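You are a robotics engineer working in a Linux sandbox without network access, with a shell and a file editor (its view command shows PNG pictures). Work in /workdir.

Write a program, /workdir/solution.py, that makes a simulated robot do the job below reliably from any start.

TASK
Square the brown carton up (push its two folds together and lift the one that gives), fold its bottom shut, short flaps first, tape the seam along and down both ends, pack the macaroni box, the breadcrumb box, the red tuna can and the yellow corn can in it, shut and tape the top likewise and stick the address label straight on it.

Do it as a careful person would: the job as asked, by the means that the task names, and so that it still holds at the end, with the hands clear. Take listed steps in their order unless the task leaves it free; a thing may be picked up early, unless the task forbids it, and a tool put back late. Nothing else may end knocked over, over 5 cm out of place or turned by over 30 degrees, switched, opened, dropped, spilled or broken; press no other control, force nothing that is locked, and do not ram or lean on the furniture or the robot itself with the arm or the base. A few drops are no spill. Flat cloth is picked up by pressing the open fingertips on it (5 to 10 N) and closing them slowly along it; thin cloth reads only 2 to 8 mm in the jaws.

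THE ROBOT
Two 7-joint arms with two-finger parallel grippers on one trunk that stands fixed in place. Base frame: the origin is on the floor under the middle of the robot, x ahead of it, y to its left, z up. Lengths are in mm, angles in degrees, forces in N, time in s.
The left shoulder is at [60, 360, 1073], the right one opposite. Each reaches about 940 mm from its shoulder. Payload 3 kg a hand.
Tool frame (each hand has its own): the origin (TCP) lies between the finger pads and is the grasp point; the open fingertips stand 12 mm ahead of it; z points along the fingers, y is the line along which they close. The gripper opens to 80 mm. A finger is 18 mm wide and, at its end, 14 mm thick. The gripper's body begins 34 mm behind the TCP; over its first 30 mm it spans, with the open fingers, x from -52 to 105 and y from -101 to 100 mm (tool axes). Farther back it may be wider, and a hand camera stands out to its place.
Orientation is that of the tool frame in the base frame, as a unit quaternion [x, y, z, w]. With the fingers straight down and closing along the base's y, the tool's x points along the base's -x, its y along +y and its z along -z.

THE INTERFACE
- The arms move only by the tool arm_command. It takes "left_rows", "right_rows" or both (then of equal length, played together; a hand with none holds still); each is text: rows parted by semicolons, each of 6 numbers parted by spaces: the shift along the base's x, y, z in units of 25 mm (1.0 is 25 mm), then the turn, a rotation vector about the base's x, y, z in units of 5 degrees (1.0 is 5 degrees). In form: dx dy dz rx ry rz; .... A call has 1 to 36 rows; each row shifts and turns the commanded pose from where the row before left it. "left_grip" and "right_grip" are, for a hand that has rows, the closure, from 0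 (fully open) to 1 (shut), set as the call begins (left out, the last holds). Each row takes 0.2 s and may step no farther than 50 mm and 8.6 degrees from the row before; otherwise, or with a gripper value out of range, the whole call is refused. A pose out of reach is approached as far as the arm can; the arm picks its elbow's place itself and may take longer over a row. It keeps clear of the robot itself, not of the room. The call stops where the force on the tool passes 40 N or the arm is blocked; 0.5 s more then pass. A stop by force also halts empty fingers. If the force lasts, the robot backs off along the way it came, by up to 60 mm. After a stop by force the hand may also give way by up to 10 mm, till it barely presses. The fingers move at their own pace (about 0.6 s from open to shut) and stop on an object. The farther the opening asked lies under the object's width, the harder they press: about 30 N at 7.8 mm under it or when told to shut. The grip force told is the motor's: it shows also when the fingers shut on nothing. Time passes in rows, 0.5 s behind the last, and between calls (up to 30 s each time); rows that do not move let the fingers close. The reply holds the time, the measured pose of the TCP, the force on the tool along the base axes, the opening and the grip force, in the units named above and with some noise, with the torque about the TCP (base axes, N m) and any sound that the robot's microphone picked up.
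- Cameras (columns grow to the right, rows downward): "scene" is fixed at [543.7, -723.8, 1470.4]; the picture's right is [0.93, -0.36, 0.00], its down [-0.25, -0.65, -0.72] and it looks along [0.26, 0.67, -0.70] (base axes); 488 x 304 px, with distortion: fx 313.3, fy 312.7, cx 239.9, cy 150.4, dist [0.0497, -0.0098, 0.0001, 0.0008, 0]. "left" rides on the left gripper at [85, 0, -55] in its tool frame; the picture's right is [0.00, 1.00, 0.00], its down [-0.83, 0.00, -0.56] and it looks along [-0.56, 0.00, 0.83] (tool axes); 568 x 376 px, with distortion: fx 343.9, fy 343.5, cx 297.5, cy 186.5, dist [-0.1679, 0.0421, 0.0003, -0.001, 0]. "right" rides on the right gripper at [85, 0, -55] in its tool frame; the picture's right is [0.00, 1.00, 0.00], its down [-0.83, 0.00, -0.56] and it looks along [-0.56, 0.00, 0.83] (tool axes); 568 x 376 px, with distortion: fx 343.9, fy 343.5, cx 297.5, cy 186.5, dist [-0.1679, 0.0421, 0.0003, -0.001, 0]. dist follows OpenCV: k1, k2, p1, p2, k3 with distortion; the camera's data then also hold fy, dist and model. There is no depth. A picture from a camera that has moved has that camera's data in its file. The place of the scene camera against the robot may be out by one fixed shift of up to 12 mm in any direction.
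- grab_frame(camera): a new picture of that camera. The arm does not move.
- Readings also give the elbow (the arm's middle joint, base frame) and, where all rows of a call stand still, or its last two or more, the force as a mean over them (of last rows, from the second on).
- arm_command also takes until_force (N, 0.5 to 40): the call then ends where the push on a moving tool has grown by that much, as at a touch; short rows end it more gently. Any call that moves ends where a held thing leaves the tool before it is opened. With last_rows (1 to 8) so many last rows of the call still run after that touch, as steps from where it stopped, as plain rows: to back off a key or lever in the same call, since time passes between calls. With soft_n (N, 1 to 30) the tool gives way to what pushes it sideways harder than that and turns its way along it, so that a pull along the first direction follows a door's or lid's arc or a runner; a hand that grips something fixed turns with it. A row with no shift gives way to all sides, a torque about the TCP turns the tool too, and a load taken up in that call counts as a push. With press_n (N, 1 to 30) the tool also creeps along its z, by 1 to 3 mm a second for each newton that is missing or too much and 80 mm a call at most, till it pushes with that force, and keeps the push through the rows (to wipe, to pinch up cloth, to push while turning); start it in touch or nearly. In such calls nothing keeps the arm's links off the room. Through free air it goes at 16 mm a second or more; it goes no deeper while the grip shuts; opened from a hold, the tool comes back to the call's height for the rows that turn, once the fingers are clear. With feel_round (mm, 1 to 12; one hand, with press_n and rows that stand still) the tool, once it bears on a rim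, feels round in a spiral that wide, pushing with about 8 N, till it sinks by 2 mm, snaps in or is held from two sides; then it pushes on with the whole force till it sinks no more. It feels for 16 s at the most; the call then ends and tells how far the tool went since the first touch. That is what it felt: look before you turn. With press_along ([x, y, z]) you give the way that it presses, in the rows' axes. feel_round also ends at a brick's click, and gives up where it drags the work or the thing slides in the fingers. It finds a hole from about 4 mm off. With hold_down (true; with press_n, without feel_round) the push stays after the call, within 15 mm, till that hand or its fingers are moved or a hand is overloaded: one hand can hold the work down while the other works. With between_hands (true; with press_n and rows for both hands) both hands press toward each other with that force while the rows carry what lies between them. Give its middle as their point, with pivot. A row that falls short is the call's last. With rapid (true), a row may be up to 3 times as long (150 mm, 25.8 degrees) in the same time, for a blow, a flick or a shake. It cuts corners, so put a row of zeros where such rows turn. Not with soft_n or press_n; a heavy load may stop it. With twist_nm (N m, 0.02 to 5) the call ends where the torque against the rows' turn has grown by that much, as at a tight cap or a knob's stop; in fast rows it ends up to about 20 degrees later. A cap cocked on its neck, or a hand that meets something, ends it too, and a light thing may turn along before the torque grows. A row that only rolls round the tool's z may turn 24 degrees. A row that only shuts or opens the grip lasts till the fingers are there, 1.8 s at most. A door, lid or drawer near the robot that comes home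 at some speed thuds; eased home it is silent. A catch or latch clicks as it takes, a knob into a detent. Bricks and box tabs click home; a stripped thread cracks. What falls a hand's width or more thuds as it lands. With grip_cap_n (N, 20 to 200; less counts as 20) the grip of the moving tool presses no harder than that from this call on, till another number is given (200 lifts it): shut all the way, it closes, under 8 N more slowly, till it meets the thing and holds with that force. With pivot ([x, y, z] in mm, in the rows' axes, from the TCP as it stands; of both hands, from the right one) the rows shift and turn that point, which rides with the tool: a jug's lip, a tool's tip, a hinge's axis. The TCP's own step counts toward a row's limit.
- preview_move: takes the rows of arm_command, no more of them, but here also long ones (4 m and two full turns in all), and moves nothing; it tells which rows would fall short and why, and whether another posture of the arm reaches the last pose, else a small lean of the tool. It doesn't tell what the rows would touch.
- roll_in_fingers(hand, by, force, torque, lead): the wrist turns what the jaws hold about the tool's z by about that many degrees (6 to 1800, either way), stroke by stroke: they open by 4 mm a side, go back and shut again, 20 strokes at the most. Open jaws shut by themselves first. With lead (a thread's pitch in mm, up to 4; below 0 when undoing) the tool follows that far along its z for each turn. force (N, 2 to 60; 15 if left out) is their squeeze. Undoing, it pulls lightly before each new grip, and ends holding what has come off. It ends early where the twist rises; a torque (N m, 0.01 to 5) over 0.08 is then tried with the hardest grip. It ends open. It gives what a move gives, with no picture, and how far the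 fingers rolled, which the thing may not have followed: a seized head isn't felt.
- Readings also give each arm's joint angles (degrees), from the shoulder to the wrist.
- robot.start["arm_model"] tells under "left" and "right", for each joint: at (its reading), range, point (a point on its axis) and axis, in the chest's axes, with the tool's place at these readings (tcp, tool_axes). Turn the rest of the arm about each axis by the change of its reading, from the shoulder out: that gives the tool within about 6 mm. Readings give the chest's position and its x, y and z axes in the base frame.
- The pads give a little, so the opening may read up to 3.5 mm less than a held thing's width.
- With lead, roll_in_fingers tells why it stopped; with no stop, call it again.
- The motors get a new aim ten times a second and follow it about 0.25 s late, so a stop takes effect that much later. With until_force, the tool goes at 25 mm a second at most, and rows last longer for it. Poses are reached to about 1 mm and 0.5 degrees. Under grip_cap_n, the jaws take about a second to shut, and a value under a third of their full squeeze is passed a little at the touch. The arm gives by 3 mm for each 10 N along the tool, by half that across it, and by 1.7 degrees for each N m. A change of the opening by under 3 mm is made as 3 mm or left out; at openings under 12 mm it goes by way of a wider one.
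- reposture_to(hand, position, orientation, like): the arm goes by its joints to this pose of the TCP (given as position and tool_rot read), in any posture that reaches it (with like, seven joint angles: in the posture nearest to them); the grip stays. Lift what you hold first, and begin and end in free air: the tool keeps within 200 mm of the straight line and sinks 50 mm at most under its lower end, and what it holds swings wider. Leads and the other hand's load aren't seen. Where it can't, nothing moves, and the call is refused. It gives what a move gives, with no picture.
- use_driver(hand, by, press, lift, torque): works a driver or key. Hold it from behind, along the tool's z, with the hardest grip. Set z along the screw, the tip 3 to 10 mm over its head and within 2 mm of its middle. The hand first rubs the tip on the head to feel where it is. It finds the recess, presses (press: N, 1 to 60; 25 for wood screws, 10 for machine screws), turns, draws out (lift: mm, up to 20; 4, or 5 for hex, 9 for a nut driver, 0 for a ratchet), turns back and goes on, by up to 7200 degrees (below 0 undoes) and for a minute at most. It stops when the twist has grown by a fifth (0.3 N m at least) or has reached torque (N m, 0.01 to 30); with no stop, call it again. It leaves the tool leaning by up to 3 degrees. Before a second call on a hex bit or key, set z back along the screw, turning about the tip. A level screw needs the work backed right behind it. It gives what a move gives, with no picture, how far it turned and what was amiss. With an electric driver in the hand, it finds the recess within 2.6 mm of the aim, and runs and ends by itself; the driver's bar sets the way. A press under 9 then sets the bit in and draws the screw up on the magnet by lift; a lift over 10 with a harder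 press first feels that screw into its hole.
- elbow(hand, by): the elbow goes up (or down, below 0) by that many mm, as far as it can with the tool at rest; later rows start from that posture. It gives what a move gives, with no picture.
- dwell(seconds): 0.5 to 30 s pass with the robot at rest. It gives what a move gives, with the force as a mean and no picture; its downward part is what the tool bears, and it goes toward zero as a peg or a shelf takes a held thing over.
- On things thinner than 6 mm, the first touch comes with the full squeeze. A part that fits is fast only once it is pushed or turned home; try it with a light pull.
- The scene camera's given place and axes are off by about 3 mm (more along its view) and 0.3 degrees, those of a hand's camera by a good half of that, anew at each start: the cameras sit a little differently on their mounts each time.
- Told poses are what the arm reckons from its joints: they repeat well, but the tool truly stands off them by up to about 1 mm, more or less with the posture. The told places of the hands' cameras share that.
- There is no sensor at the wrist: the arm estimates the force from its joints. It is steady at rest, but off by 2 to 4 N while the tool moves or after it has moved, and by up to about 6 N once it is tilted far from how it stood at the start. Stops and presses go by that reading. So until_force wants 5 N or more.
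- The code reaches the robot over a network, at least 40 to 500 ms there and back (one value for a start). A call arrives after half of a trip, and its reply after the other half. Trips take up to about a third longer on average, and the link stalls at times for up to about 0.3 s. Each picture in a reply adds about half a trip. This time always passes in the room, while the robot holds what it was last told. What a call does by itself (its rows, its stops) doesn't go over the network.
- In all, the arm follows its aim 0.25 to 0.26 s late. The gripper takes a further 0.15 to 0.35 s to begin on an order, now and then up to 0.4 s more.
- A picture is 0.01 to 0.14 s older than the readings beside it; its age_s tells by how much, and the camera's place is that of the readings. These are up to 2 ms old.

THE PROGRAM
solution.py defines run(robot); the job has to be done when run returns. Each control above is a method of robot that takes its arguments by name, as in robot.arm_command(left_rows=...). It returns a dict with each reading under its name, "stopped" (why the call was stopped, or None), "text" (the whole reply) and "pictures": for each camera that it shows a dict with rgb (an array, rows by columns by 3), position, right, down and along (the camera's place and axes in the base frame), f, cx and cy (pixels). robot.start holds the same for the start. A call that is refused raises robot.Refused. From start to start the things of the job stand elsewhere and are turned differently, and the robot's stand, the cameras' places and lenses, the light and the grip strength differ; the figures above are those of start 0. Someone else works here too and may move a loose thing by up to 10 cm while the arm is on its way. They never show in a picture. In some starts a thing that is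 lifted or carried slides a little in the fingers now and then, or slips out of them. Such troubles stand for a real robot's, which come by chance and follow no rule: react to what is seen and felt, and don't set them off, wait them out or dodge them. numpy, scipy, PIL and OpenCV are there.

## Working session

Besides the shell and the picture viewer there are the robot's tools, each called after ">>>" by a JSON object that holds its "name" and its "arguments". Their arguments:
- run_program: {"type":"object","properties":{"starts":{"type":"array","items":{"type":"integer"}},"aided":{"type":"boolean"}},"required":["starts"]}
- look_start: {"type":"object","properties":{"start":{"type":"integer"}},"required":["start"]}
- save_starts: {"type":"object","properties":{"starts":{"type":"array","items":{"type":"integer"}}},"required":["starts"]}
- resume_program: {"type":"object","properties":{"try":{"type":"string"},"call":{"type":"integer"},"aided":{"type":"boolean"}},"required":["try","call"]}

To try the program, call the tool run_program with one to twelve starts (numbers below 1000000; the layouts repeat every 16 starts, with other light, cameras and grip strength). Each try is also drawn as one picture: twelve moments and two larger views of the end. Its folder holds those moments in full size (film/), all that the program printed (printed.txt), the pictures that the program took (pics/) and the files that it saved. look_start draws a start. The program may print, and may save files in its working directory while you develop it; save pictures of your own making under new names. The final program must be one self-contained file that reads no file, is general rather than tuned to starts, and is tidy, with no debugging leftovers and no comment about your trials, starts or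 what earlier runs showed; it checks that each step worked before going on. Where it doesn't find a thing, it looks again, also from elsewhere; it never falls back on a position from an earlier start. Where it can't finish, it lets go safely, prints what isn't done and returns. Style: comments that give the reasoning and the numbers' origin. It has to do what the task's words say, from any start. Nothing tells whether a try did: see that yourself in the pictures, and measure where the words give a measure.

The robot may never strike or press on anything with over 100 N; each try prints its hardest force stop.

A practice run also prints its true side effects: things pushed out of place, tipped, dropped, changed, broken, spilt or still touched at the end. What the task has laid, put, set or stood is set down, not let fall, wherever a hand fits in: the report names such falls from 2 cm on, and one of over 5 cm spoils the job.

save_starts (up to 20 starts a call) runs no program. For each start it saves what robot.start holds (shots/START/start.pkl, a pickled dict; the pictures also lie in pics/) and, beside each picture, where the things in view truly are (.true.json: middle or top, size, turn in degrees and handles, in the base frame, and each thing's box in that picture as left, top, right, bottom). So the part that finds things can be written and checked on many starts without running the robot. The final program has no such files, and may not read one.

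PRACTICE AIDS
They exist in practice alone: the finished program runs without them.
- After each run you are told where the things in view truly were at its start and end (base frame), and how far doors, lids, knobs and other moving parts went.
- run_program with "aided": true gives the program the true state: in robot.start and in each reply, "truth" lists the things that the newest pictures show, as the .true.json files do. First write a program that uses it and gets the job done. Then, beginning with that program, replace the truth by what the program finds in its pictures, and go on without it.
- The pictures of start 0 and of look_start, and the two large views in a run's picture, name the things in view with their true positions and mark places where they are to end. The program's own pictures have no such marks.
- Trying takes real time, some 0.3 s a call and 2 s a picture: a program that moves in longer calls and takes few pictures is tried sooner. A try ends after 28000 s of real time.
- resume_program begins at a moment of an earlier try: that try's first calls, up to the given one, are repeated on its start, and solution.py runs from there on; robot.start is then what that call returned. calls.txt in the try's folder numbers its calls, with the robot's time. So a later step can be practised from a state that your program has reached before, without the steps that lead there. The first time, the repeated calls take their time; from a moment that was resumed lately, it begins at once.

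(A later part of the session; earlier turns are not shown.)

```bash
cd /workdir && ls && ls src dev runs | head -120 && wc -l src/*.py
```

```text
dev
pics
runs
shots
solution.py
src
start0
dev:
b
cam.py
dry.py
e1.py
e10.py
e2.py
e3.py
e4.py
e5.py
e6.py
e7.py
e8.py
e9.py
f1.py
f2.py
f3.py
f4.py
f5.py
f6.py
f7.py
f8.py
g1.py
g2.py
g3.py
g4.py
g5.py
g6.py
g7.py
g8.py
h1.py
h2.py
hooks.py
kin.py
last
lay.py
lib0.py
lib1.py
mont.py
p.py
rep.py
s
stubs.py
tab.py
vis.py

runs:
002_start0
003_start11
004_start11
005_start11
006_start11
007_start11
008_start11
009_start11
010_start11
011_start11
012_start11
012_start27
013_start11
014_start11
015_start11
016_start11
017_start11
018_start11
019_start11
020_start11
021_start11
022_start11
023_start11
024_start11
025_start11
026_start11
027_start11
028_start11
029_start11
029_start15
029_start2
029_start6
030_start11
031_start11
032_start12
032_start15
032_start2
032_start4
032_start7
032_start8
033_start12
034_start12
035_start12
036_start12
037_start12
038_start12

src:
a_base.py
b_model.py
c_sight.py
d_find.py
j_job.py
  295 src/a_base.py
   79 src/b_model.py
  212 src/c_sight.py
  121 src/d_find.py
  699 src/j_job.py
 1406 total
```

```bash
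cd /workdir && cat dev/h2.py && cut -c1-220 runs/038_start12/log.txt | tail -150
```

```text
_mv=Hands.move
def mv(s,hand,*poses,**k):
    import sys
    if sys._getframe(1).f_code.co_name=='roll' and k.get('step') in (5,6):
        for p,rot in poses:
            p0,r0=s.aim[hand]; r=turn_between(r0,rot)
            n=1+int(np.linalg.norm(p+rot@vec(-188,-34,0)-p0-r0@vec(-188,-34,0))/8)
            for t in np.linspace(0,1,n+1)[1:]:
                _mv(s,hand,(p0+t*(p-p0),Rotation.from_rotvec(np.radians(r*t)).as_matrix()@r0),**k)
                q,rq=s.pose(hand); log('      roller',(q+rq@vec(-188,-34,0)-JOB[0].carton.origin)@JOB[0].carton.rot)
    else: _mv(s,hand,*poses,**k)
Hands.move=mv
JOB=[]
_i=Job.__init__
def ini(s,r): _i(s,r); JOB.append(s)
Job.__init__=ini
def run(robot):
    job=play(robot,14); h=job.hands; c=job.carton
    job.travel_alone(R,c.tip((LENGTH/2+55,0,45),0,20),1000,gap=80); job.look(R)
    h.travel({R:job.view(R,c.point(-113,0,-40),0,65,250)},1000); job.look(R)
STEP 14 tape the top
#302 t726 r look_at_c:813 e1.0/0.3 697.4 -379.0 1116.0 F -3.4 2.1 -0.2 T -0.15 -0.32 -0.01 g80.1 q 11 15 -17 92 10 73 -98 
#303 pic right
   TRUTH address label [875, -5, 825] y-88 t0; back W 93@[684, -98, 802]; back b 90; back t 90; breadcrumb box [685, -169, 770] y-88 t0; brown carton [695, -251, 802] y-178 t90; front b 90; front t 90; left b 90; left t 
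SEE carton  [ 687.9 -174.4  854.5] y1.6 [79.3 90.  83.  90.8 -2.7] q0.98/1.00/172 ERR [-1.6  0.1  0. ] -0.4
#304 t730 r tape:1225 e0.5/0.5 695.1 -682.9 978.1 F 0.1 1.8 0.5 T -0.08 0.04 0.07 g80.1 q -1 41 -35 78 21 70 -45 
#305 pic right
   TRUTH address label [875, -5, 825] y-88 t0; back W 93@[684, -98, 802]; back b 90; back t 90; breadcrumb box [685, -169, 770] y-88 t0; brown carton [695, -251, 802] y-178 t90; front b 90; front t 90; left W 87@[801, -1
SEE gun  [ 695.7 -681.5  779. ] y8.2  q1.00/1.00/142 ERR [-1.3  0.5  0. ] 0.2
#306 t732 r tape:1227 e0.4/0.3 743.0 -674.4 819.2 F -1.1 1.3 -1.4 T -0.18 -0.12 0.02 g60.0 q -6 58 -27 70 27 56 -45 
#307 t734 r tape:1228 e0.8/0.3 743.6 -674.8 778.3 F -1.9 0.2 -1.5 T 0.03 -0.40 0.12 g60.0 q -6 63 -27 68 29 54 -46 
#308 t736 r tape:1228 e1.2/0.2 743.3 -674.5 777.8 F -1.8 2.3 -0.1 T 0.03 -0.12 0.15 g21.9 q -6 63 -27 68 29 55 -45 
#309 t738 r tape:1230 e0.9/0.7 743.0 -675.0 928.2 F -3.2 1.9 -4.5 T -0.25 -0.07 -0.08 g21.9 q -4 50 -31 69 25 67 -44 
#310 t742 r tape:1231 e0.6/0.4 839.0 -170.7 1085.3 F -1.2 3.1 -5.5 T 0.05 0.22 -0.35 g21.9 q -3 58 4 51 86 91 60 
#311 pic right
   TRUTH address label [875, -5, 825] y-88 t0; back W 93@[684, -98, 802]; back b 90; back t 90; breadcrumb box [685, -169, 770] y-88 t0; brown carton [695, -251, 802] y-178 t90; front b 90; front t 90; left W 87@[801, -1
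#312 t744 r tape:1233 e0.5/0.2 848.6 -169.5 984.1 F 0.6 2.3 -6.0 T -0.10 -0.01 -0.03 g21.9 q -3 73 4 38 84 91 63 
#313 t746 r tape:1235 e1.0/0.2 841.5 -170.1 985.3 F 0.5 2.2 -5.2 T -0.05 0.05 -0.09 g21.9 q -3 69 4 45 84 91 61 
      roller [133.5  -0.3 -59.2]
#314 t747 r tape:1235 e0.8/0.5 834.4 -170.5 984.5 F -1.4 3.1 -5.7 T 0.08 -0.07 -0.36 g21.9 q -2 66 0 50 87 92 58 
      roller [127.3  -0.4 -60.1]
#315 t748 r tape:1235 e2.3/1.3 829.8 -170.3 985.2 F 2.9 3.0 -5.9 T 0.33 -0.56 -0.25 g22.2 q -2 64 1 53 87 92 56 heard: rip
      roller [125.6   0.4 -59.6]
#316 t749 r tape:1235 e2.0/1.5 823.5 -170.8 985.2 F 3.3 4.2 -5.9 T 0.27 -0.68 -0.18 g22.5 q -2 62 1 56 87 92 55 
      roller [119.7   0.5 -59.7]
#317 t750 r tape:1236 e1.8/1.4 823.4 -170.9 992.7 F 3.3 3.3 -7.2 T 0.33 -0.54 -0.31 g22.5 q -2 61 1 57 87 92 55 
      roller [119.3  -0.2 -52.2]
#318 t751 r tape:1236 e1.6/1.3 823.2 -171.1 1000.0 F 3.3 1.0 -6.4 T 0.25 -0.68 -0.26 g22.5 q -2 61 1 57 87 92 55 heard: snap, rip
      roller [119.   -0.2 -44.8]
#319 t752 r tape:1236 e1.8/1.3 823.3 -170.9 1008.7 F 1.4 2.5 -6.1 T 0.26 -0.53 -0.45 g22.5 q -2 60 1 58 87 92 56 heard: rip
      roller [118.9  -0.2 -36.1]
#320 t753 r tape:1236 e1.6/1.5 823.2 -171.0 1015.6 F 2.2 2.7 -5.7 T 0.18 -0.60 -0.37 g22.5 q -2 59 1 58 87 92 56 
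      roller [119.3  -0.1 -29.3]
#321 t754 r tape:1236 e1.5/1.4 823.1 -170.9 1023.6 F 2.9 3.2 -6.6 T 0.22 -0.58 -0.30 g22.5 q -2 58 1 58 87 92 57 
      roller [119.   -0.2 -21.3]
#322 t755 r tape:1236 e1.6/1.3 823.2 -170.2 1031.7 F 1.5 3.3 -5.9 T 0.22 -0.59 -0.37 g22.5 q -2 57 1 58 87 92 57 heard: rip
      roller [118.8   0.5 -13.1]
#323 t756 r tape:1236 e1.5/1.3 823.1 -170.3 1039.5 F 3.5 1.9 -6.0 T 0.28 -0.66 -0.05 g22.5 q -2 57 1 59 87 92 58 
      roller [118.9   0.6  -5.3]
#324 t757 r tape:1236 e1.2/0.5 822.8 -170.8 1047.4 F -0.1 2.1 -4.6 T 0.15 -0.28 -0.29 g22.5 q -2 56 1 59 87 92 59 
      roller [115.7  -0.    2.8]
#325 t758 r tape:1236 e1.2/0.4 822.3 -170.5 1050.8 F -0.7 2.2 -5.5 T 0.13 -0.17 -0.33 g22.5 q -2 56 1 59 87 92 60 
      roller [114.8  -0.1   6.3]
#326 t759 r tape:1236 e1.0/0.4 821.0 -170.4 1053.9 F -1.3 4.6 -2.7 T 0.07 -0.10 -0.44 g22.5 q -2 55 2 60 87 92 59 
      roller [113.3   0.2   9.4]
#327 t760 r tape:1236 e0.9/0.4 819.5 -171.0 1055.4 F -0.4 3.8 -4.3 T 0.26 -0.09 -0.38 g22.2 q -2 54 2 61 87 92 59 
      roller [112.   -0.5  10.9]
#328 t761 r tape:1236 e1.4/0.3 809.1 -170.4 1056.7 F -1.7 4.6 -1.4 T 0.32 0.24 -0.32 g21.9 q -2 52 2 65 87 92 57 heard: rip
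      roller [103.    0.6  12. ]
#329 t762 r tape:1236 e1.4/0.0 799.3 -171.0 1056.8 F -2.1 1.5 2.2 T 0.09 0.08 -0.35 g21.9 q -3 49 2 69 87 92 54 
      roller [97.4  0.2 11.8]
#330 t763 r tape:1236 e1.6/0.3 789.4 -170.9 1057.0 F -0.6 3.1 1.2 T 0.20 0.22 -0.13 g21.9 q -3 47 2 73 86 91 52 heard: rip
      roller [89.9  0.4 11.8]
#331 t764 r tape:1236 e2.1/0.1 779.7 -171.0 1057.4 F 0.2 5.5 2.2 T 0.03 -0.04 -0.13 g21.9 q -3 45 2 77 86 91 49 
      roller [84.5  0.5 12. ]
#332 t765 r tape:1236 e1.7/0.2 769.6 -171.6 1057.3 F -0.9 0.8 1.9 T 0.09 0.10 -0.32 g21.9 q -3 43 2 80 86 91 47 heard: rip
      roller [77.4  0.1 11.8]
#333 t766 r tape:1236 e1.6/0.5 759.4 -171.8 1057.4 F -1.7 2.5 2.7 T 0.01 0.23 -0.34 g21.9 q -3 41 2 82 86 92 45 
      roller [69.9  0.  11.9]
#334 t768 l tape:1238 e1.4/0.2 675.3 -111.1 886.7 F 1.0 0.4 -1.1 T 0.00 0.30 0.06 g79.8 q 31 47 -3 86 96 55 50 
#335 t770 l tape:1240 e7.5/0.6 676.3 -111.9 866.8 F -0.7 1.3 13.6 T -0.05 0.48 0.07 g80.1 q 31 50 -3 85 97 55 48 
#336 t775 r tape:1241 e0.9/0.4 487.5 -179.2 1031.9 F -2.9 2.1 -3.5 T 0.18 0.16 -0.34 g21.9 q -4 4 0 142 85 92 -6 heard: rip, rip, rip, rip
#337 t776 r tape:1242 e0.8/0.3 478.2 -179.7 1029.2 F -2.2 1.9 -5.5 T 0.34 0.27 -0.18 g21.9 q -4 3 0 143 84 92 -9 
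      roller [-110.5    0.1   11.4]
#338 t778 r tape:1242 e1.5/0.6 468.7 -179.2 1027.2 F -1.3 3.4 -4.4 T 0.02 0.20 -0.16 g21.9 q -4 2 0 145 84 92 -11 
      roller [-116.4    0.2   11.7]
#339 t779 r tape:1242 e1.7/0.5 453.8 -179.8 1016.7 F -1.8 2.9 -5.1 T 0.09 0.35 -0.19 g21.9 q -4 2 0 148 84 92 -17 
      roller [-119.1   -0.2    9.7]
#340 t780 r tape:1242 e1.8/0.3 440.6 -180.4 1004.5 F -1.5 2.8 -4.8 T -0.10 0.22 -0.11 g21.9 q -4 2 0 150 84 92 -24 
      roller [-121.4   -0.1    6.4]
#341 t782 r tape:1242 e1.7/0.3 431.8 -180.8 993.0 F -1.0 3.1 -4.4 T 0.06 0.18 -0.19 g21.9 q -5 3 0 151 84 92 -29 
      roller [-121.6   -0.4    2.9]
#342 t783 r tape:1242 e1.4/0.7 424.5 -180.6 982.0 F -6.0 3.2 -4.4 T -0.03 0.67 -0.31 g21.9 q -5 4 0 151 84 92 -33 heard: rip
      roller [-124.6    0.2   -3.7]
#343 t784 r tape:1242 e1.2/0.7 419.6 -180.8 970.4 F -5.8 1.9 -6.2 T 0.14 0.78 -0.19 g21.9 q -5 5 0 152 83 92 -37 
      roller [-123.9   -0.    -9. ]
#344 t786 r tape:1242 e1.0/0.8 411.2 -181.4 949.9 F -5.8 1.0 -5.2 T 0.05 0.87 -0.19 g22.5 q -5 9 0 152 83 91 -45 heard: rip
      roller [-122.2   -0.1  -16.9]
#345 t787 r tape:1242 e0.5/0.8 411.7 -181.6 942.6 F -6.5 2.8 -6.4 T 0.32 0.82 -0.20 g22.5 q -5 10 0 152 83 91 -46 
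      roller [-121.9   -0.   -24.4]
#346 t788 r tape:1242 e0.8/0.8 411.7 -181.5 936.1 F -4.4 1.8 -5.5 T 0.19 0.70 -0.09 g22.5 q -5 11 0 151 83 91 -47 
      roller [-121.6   -0.2  -30.5]
#347 t789 r tape:1242 e0.9/0.8 411.7 -181.4 928.9 F -6.1 4.2 -6.8 T 0.17 0.73 -0.43 g22.5 q -5 13 0 151 83 91 -48 heard: rip
      roller [-121.6   -0.1  -37.7]
#348 t790 r tape:1242 e1.1/0.8 411.4 -181.4 921.9 F -6.7 4.4 -6.6 T 0.22 0.78 -0.36 g22.5 q -5 14 0 150 83 91 -49 
      roller [-121.9   -0.1  -44.7]
#349 t791 r tape:1242 e0.9/0.8 411.4 -181.3 914.3 F -5.8 3.0 -7.4 T 0.22 0.69 -0.28 g22.5 q -5 16 0 150 83 91 -50 
      roller [-121.9   -0.   -52.3]
#350 t792 r tape:1242 e0.7/0.8 411.5 -181.6 907.3 F -8.4 4.0 -6.8 T 0.14 0.74 -0.38 g22.5 q -5 17 0 149 83 91 -51 heard: snap, rip
      roller [-121.8   -0.3  -59.3]
#351 t793 r tape:1242 e0.9/0.7 411.4 -181.7 900.4 F -5.5 3.8 -4.8 T -0.01 0.67 -0.19 g22.5 q -5 18 0 149 83 90 -52 
      roller [-121.9   -0.2  -66.2]
#352 t796 r tape:1244 e1.0/0.8 419.1 -181.8 1135.1 F -2.4 1.0 -6.9 T 0.10 0.25 -0.51 g22.2 q -5 -20 0 153 84 95 16 heard: snap
#353 t801 r tape:1246 e1.4/0.5 744.4 -674.5 799.7 F -0.1 1.5 -3.5 T -0.48 0.30 0.25 g21.9 q -17 57 -10 70 10 52 -37 
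#354 t803 r tape:1247 e0.9/1.2 743.3 -674.1 779.7 F -0.9 1.3 -1.1 T -0.31 -0.34 0.10 g21.9 q -18 59 -9 71 11 49 -38 
#355 t804 r tape:1248 e0.3/0.4 743.2 -674.8 778.7 F -1.9 2.1 -0.3 T -0.33 -0.28 0.16 g60.0 q -18 59 -9 69 11 51 -38 
#356 t806 r tape:1249 e0.9/0.4 742.5 -674.2 929.0 F -2.3 -0.2 0.1 T 0.09 -0.35 0.04 g60.0 q -17 46 -10 71 8 63 -37 
#357 t807 l tape:1250 e0.9/0.2 673.3 -37.1 926.9 F 0.6 0.2 -0.7 T -0.08 0.29 -0.05 g79.8 q 28 38 -6 97 93 60 49 
MARK s15 call 357 real 680
#358 t813 r travel_al:836 e1.2/0.2 848.8 -171.1 911.1 F -2.4 1.9 0.5 T -0.21 -0.28 0.03 g79.8 q 2 50 16 72 -25 40 -153 
#358 t813 l travel_al:836 e2.5/0.2 519.5 166.4 1098.0 F 0.3 0.4 1.7 T -0.09 0.13 0.00 g79.8 q 35 -9 -12 125 -2 64 24 
#359 pic right
   TRUTH address label [875, -5, 825] y-88 t0; back W 92@[684, -97, 802]; back b 90; back t 90; breadcrumb box [685, -169, 770] y-88 t0; brown carton [695, -251, 802] y-178 t90; front b 90; front t 90; label feeder [901,
#360 t819 r  e1.0/0.4 448.9 -178.0 916.2 F -0.8 2.5 0.6 T -0.27 -0.09 0.07 g79.8 q -30 -8 48 155 -86 3 104 
#361 pic right
   TRUTH address label [875, -5, 825] y-88 t0; back W 92@[684, -97, 802]; back b 90; back t 90; breadcrumb box [685, -169, 770] y-88 t0; brown carton [695, -251, 802] y-178 t90; front b 90; front t 90; left t 90; macaron
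```

```bash
cd /workdir && cat src/a_base.py src/b_model.py
```

```text
from itertools import chain, islice, product

import cv2
import numpy as np
from scipy.spatial.transform import Rotation

X, Y, Z = np.eye(3)
L, R = 'left', 'right'
SIDE = {L: 1, R: -1}
CAMERA = np.array([85, 0, -55.0])       # in the tool's axes
SHOULDER = {h: np.array([60, 360 * SIDE[h], 1073.0]) for h in (L, R)}


def vec(*a):
    return np.array(a, float)


def unit(v):
    v = np.asarray(v, float)
    return v / np.linalg.norm(v)


def sind(a):
    return np.sin(np.radians(a))


def cosd(a):
    return np.cos(np.radians(a))


def heading(a):
    """The level unit vector at a degrees from the base's x."""
    return vec(cosd(a), sind(a), 0)


def azimuth(v):
    return np.degrees(np.arctan2(v[1], v[0]))


def wrapped(a, period=360):
    return (a + period / 2) % period - period / 2


def turn(axis, degrees):
    return Rotation.from_rotvec(unit(axis) * np.radians(degrees)).as_matrix()


def turn_between(a, b):
    """The rotation vector, in degrees, that takes orientation a to b."""
    return np.degrees(Rotation.from_matrix(b @ a.T).as_rotvec())


def leaning(camera, lean=0, roll=0):
    """The tool pointing down, with its camera on the side of this azimuth.

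    lean swings the fingers toward the camera's side, which raises the camera; roll then turns the tool
    about that level direction, which raises one finger over the other.
    """
    x = heading(camera)
    y = np.cross(-Z, x)
    return turn(x, roll) @ turn(y, lean) @ np.column_stack([x, y, -Z])


def backed(pose, by):
    """The pose drawn back along the fingers."""
    return pose[0] - by * pose[1][:, 2], pose[1]


def shifted(pose, by):
    return pose[0] + by, pose[1]


class Frame:
    """Upright axes at some place."""

    def __init__(self, origin, yaw=0.0):
        self.origin, self.yaw, self.rot = np.array(origin, float), yaw, turn(Z, yaw)

    def point(self, x, y, z):
        return self.origin + self.rot @ vec(x, y, z)

    def moved(self, x, y, z, yaw=0):
        return Frame(self.point(x, y, z), self.yaw + yaw)

    def tip(self, point, camera, lean=0, roll=0, edge=0):
        """The pose with the fingertips at this point: their middle, or their edge toward (1) or away
        from (-1) the camera. They stand 12 mm ahead of the TCP and are 18 mm wide."""
        rot = leaning(self.yaw + camera, lean, roll)
        return self.point(*point) - 12 * rot[:, 2] - 9 * edge * rot[:, 0], rot


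class Trouble(Exception):
    """A step could not be done."""


class Stopped(Trouble):
    """The robot ended a move early."""


class Arm:
    """Kinematics of one arm, from the model that the robot gives."""

    def __init__(self, start, hand):
        model = start['arm_model'][hand]
        chest = np.array(start['chest position'])
        self.at = np.array(model['at'], float)
        self.low, self.high = (np.array(model['range'], float) + [4, -4]).T
        self.low[3] = max(self.low[3], 30)      # short of the stretched elbow
        self.points = np.array(model['point']) + chest
        self.axes = np.array([unit(a) for a in model['axis']])
        self.tcp = np.array(model['tcp']) + chest
        self.rot = Rotation.from_matrix(np.array(model['tool_axes']).T).as_matrix()

    def forward(self, q):
        steps = Rotation.from_rotvec(self.axes * np.radians(q - self.at)[:, None]).as_matrix()
        rot, shift, points, axes = np.eye(3), np.zeros(3), [], []
        for point, axis, step in zip(self.points, self.axes, steps):
            points.append(rot @ point + shift)
            axes.append(rot @ axis)
            shift = shift + rot @ (point - step @ point)
            rot = rot @ step
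        return rot @ self.tcp + shift, rot @ self.rot, np.array(points), np.array(axes)

    def solve(self, p, rot, q):
        """Joint angles for a pose, searched from q, and how far (mm) they miss it."""
        q = np.clip(np.array(q, float), self.low, self.high)
        for _ in range(40):
            here, here_rot, points, axes = self.forward(q)
            error = np.r_[(p - here) / 300, np.radians(turn_between(here_rot, rot))]
            if np.linalg.norm(error) < 1e-3:
                break
            jacobian = np.vstack([np.cross(axes, here - points).T / 300, axes.T])
            free = np.ones(7)
            for _ in range(3):
                j = jacobian * free
                dq = np.degrees(j.T @ np.linalg.solve(j @ j.T + 1e-3 * np.eye(6), error))
                held = ((q <= self.low) & (dq < 0)) | ((q >= self.high) & (dq > 0))
                if not held.any():
                    break
                free[held] = 0
            q = np.clip(q + dq * min(1, 20 / max(1e-9, abs(dq).max())), self.low, self.high)
        return q, 300 * np.linalg.norm(error)


class Hands:
    """The robot, commanded by absolute poses instead of rows."""

    def __init__(self, robot):
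        self.robot = robot
        self.last = robot.start
        self.arms = {h: Arm(robot.start, h) for h in (L, R)}
        self.aim = {h: self.pose(h) for h in (L, R)}
        self.heard = ''

    def call(self, name, **arguments):
        reply = getattr(self.robot, name)(**arguments)
        if 'left_position' in reply:
            self.last = reply
        self.heard += ' '.join(line for line in reply['text'].split('\n') if line.startswith('heard'))
        return reply

    def pose(self, hand):
        rot = Rotation.from_quat(self.last[hand + '_tool_rot']).as_matrix()
        return np.array(self.last[hand + '_position'], float), rot

    def force(self, hand):
        return np.array(self.last[hand + '_contact_force'], float)

    def gap(self, hand):
        return self.last[hand + '_finger_gap']

    def joints(self, hand):
        return np.array(self.last[hand + '_joint angles'], float)

    def follow(self, ways, step=45, swing=8, gaps=None, **options):
        """Play lists of poses, {hand: [(position, orientation), ...]}, together.

        step (mm) and swing (degrees) are the most per row of 0.2 s.
        """
        rows, ends = {h: [] for h in ways}, {h: [] for h in ways}
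        at = {h: self.aim[h] for h in ways}
        for i in range(max(len(way) for way in ways.values())):
            legs = {}
            for h, way in ways.items():
                p, rot = way[min(i, len(way) - 1)]
                legs[h] = (p - at[h][0], turn_between(at[h][1], rot))
            n = max(max(np.linalg.norm(d) / step, np.linalg.norm(r) / swing) for d, r in legs.values())
            n = max(1, int(np.ceil(n - 1e-6)))
            for h, (d, r) in legs.items():
                for _ in range(n):
                    rows[h].append(' '.join('%.4f' % v for v in np.r_[d / n / 25, r / n / 5]))
                    at[h] = (at[h][0] + d / n, Rotation.from_rotvec(np.radians(r / n)).as_matrix() @ at[h][1])
                    ends[h].append(at[h])
        for h, gap in (gaps or {}).items():
            options[h + '_grip'] = 1 - gap / 80
        count = len(next(iter(rows.values())))
        for first in range(0, count, 36):
            reply = self.call('arm_command', **{h + '_rows': '; '.join(rows[h][first:first + 36]) for h in ways},
                              **options)
            for h in ways:
                self.aim[h] = ends[h][min(first + 36, count) - 1]
            # 40 N, the most that the arm pushes with, bend it by less than this.
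            short = any(np.linalg.norm(self.pose(h)[0] - self.aim[h][0]) > 25 or
                        np.linalg.norm(turn_between(self.pose(h)[1], self.aim[h][1])) > 10 for h in ways)
            if reply['stopped'] or short:
                self.settle(ways)
                raise Stopped(reply['stopped'] or 'a pose was out of reach')

    def settle(self, hands):
        """Count the next rows from where the hands are, so that small errors don't add up."""
        for h in hands:
            self.aim[h] = self.pose(h)

    def move(self, hand, *poses, gap=None, **options):
        self.follow({hand: poses}, gaps=None if gap is None else {hand: gap}, **options)

    def shift(self, hand, by, **options):
        self.move(hand, shifted(self.aim[hand], by), **options)

    def meets(self, hand, *poses, force=10, **options):
        """Move slowly, and tell whether the hand met something on the way and stopped there."""
        try:
            self.move(hand, *poses, until_force=force, **options)
        except Stopped:
            return True
        return False

    def grip(self, hand, gap, **options):
        self.shift(hand, np.zeros(3), gap=gap, **options)
        return self.gap(hand)

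    def wait(self, seconds):
        self.call('dwell', seconds=seconds)

    def travel(self, goals, over, gaps=None):
        """Take hands through free air to poses: up to the height over, across, and down.

        The last joint can't go all round, so the tool's turn about the vertical is counted out in full
        instead of being taken the shortest way.
        """
        spans = {}
        for h, (p, rot) in goals.items():
            here, here_rot = self.aim[h]
            spans[h] = (self.unwound(h, here, here_rot, 180 + SIDE[h] * self.joints(h)[6]),
                        self.unwound(h, p, rot, 180 - SIDE[h] * 45))
        count = 1 + int(max(np.linalg.norm(b - a) for a, b in spans.values()) / 8)
        ways = {}
        for h, (a, b) in spans.items():
            first, last = (self.raised(h, pose, over) for pose in (self.aim[h], goals[h]))
            ways[h] = []
            for t in np.linspace(0, 1, count + 1):
                *swing, camera = a + t * (b - a)
                rot = Rotation.from_rotvec(np.radians([*swing, 0])).as_matrix() @ leaning(camera)
                ways[h].append((first + t * (last - first), rot))
            ways[h].append(goals[h])
        self.follow(ways, step=48, swing=8.4, gaps=gaps)
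        self.settle(goals)

    def raised(self, hand, pose, height):
        """The place at this height over a pose, drawn in toward the shoulder where the arm is too short."""
        p, rot = pose
        if p[2] >= height:
            return p
        places = [vec(p[0], p[1], height) - by * heading(azimuth(p - SHOULDER[hand])) for by in range(0, 100, 15)]
        return next((place for place in places if self.reaches(hand, (place, rot))), places[0])

    def unwound(self, hand, p, rot, near):
        """The fingers' swing from straight down (about x and y) and the camera's azimuth, the latter
        within half a turn of near, which is counted from the direction in which the arm reaches."""
        axis = np.cross(-Z, rot[:, 2])
        sine = np.linalg.norm(axis)
        swing = axis / max(sine, 1e-9) * np.arctan2(sine, -rot[2, 2])
        camera = azimuth(Rotation.from_rotvec(-swing).apply(rot[:, 0]))
        near += azimuth(p - SHOULDER[hand])
        return vec(*np.degrees(swing[:2]), near + wrapped(camera - near))

    def posture(self, hand, pose):
        """Joint angles for a pose with the elbow up, and how far they miss it."""
        p, rot = pose
        reach = azimuth(p - SHOULDER[hand])
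        last = SIDE[hand] * (self.unwound(hand, p, rot, 180 - SIDE[hand] * 45)[2] - reach - 180)
        return self.arms[hand].solve(p, rot, vec(-SIDE[hand] * reach, 50, 0, 80, 0, 50, last))

    def reaches(self, hand, pose):
        return self.posture(hand, pose)[1] < 1

    def unwind(self, hand):
        """With the upper arm upright, joints 1 and 3 can wind up against each other until one of them
        meets its end. This undoes that; the hand has to be high in free air."""
        if abs(self.joints(hand)[2]) > 35:
            p, rot = self.aim[hand]
            self.call('reposture_to', hand=hand, position=p.tolist(),
                      orientation=Rotation.from_matrix(rot).as_quat().tolist(),
                      like=self.posture(hand, (p, rot))[0].tolist())
            self.settle([hand])
# Sizes in mm, measured on the things themselves.
TABLE = 750.0                   # the table top's height
LENGTH, WIDTH, FLAP = 220, 150, 75      # the carton's inside, and the length of its flaps
CARD = 3.4                      # the card's thickness
WALL = 101                      # from hinge to hinge; the short flaps' hinges lie a card's thickness lower
UPENDED_RIM = TABLE + 177       # the long flaps' hinges while the carton stands on its open top flaps
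UPRIGHT_RIM = TABLE + 104.5     # and while it stands on its taped bottom
LABEL = (114, 76)
FEEDER_TOP = TABLE + 75
GUN_AXIS = TABLE + 29           # the middle of the tape gun's handle as it lies

MACARONI, BREADCRUMBS, TUNA, CORN = 'macaroni box', 'breadcrumb box', 'tuna can', 'corn can'
BOXES, CANS = (BREADCRUMBS, MACARONI), (TUNA, CORN)
SIZES = {MACARONI: (110, 54, 40), BREADCRUMBS: (90, 50, 34), TUNA: (55, 55, 38), CORN: (55, 55, 42)}
COLOURS = {MACARONI: 'blue', BREADCRUMBS: 'orange', TUNA: 'red', CORN: 'yellow'}


def on_flap(angle, radius, off=CARD):
    """The point on a flap's outer face, as (outward, up) from its hinge; angle is 0 upright, 90 shut."""
    return off * cosd(angle) - radius * sind(angle), off * sind(angle) + radius * cosd(angle)


class Block(Frame):
    """An upright box or cylinder, with its axes at the middle of its foot."""

    def __init__(self, frame, size, cylinder=False):
        super().__init__(frame.origin, frame.yaw)
        self.size, self.cylinder = size, cylinder

    def at(self, frame):
        return Block(frame, self.size, self.cylinder)

    def turned_from(self, other):
        return 0 if self.cylinder else wrapped(self.yaw - other.yaw, 180)

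    def outline(self):
        """Points round its foot and its top."""
        length, width, height = self.size
        if self.cylinder:
            ring = [heading(a) * width / 2 for a in range(0, 360, 10)]
        else:
            ring = [vec(*p, 0) * (length, width, 0) for t in np.linspace(-0.5, 0.5, 6)
                    for p in ((t, -0.5), (t, 0.5), (-0.5, t), (0.5, t))]
        return np.vstack([ring, ring + height * Z]) @ self.rot.T + self.origin

    def distance(self, points):
        """Roughly how far the nearest of these points lies outside it."""
        x, y, z = ((points - self.origin) @ self.rot).T
        length, width, height = self.size
        aside = np.hypot(x, y) - width / 2 if self.cylinder else np.maximum(abs(x) - length / 2, abs(y) - width / 2)
        return np.maximum(aside, abs(z - height / 2) - height / 2).min()

    def grasp(self, camera, lean, roll, depth, along=0):
        """The pose with the fingertips this far below its top, and this far from its middle toward the
        camera's side. What bears is the pads' last 10 mm, whose middle is 7 mm ahead of the TCP."""
        rot = leaning(camera, lean, roll)
        return self.origin + (self.size[2] - depth + 5) * Z + along * heading(camera) - 7 * rot[:, 2], rot


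def open_carton(rim):
    """The upright carton as Blocks, with its long flaps spread by 50 degrees."""
    return [Block(rim.moved(0, 0, -WALL - CARD), (LENGTH + 10, WIDTH + 8, WALL + FLAP)),
            *(Block(rim.moved(0, 0, up - 8), (LENGTH, WIDTH + 2.4 * up, 20)) for up in (15, 30, 45))]


def hand_parts(gap):
    """The hand as boxes: ranges of the tool's x and y, and of the distance behind the fingertips."""
    fingers = [((-9, 9), sorted((s * gap / 2, s * (gap / 2 + thick))), d)
               for s in (-1, 1) for thick, d in ((14, (0, 18)), (24, (25, 46)))]
    body, camera, bracket, wrist = (((-24, 24), (-101, 101), (46, 105)), ((64, 106), (-21, 21), (46, 88)),
                                    ((-52, 31), (-18, 18), (62, 102)), ((-44, 44), (-44, 44), (115, 200)))
    return fingers + [body, camera, bracket, wrist]


def hand_points(pose, gap):
    """Points through the whole hand, less than 25 mm apart."""
    grids = [np.meshgrid(*(np.linspace(a, b, 2 + int((b - a) / 25)) for a, b in part)) for part in hand_parts(gap)]
    x, y, d = np.hstack([np.reshape(grid, (3, -1)) for grid in grids])
    return np.column_stack([x, y, 12 - d]) @ pose[1].T + pose[0]
```

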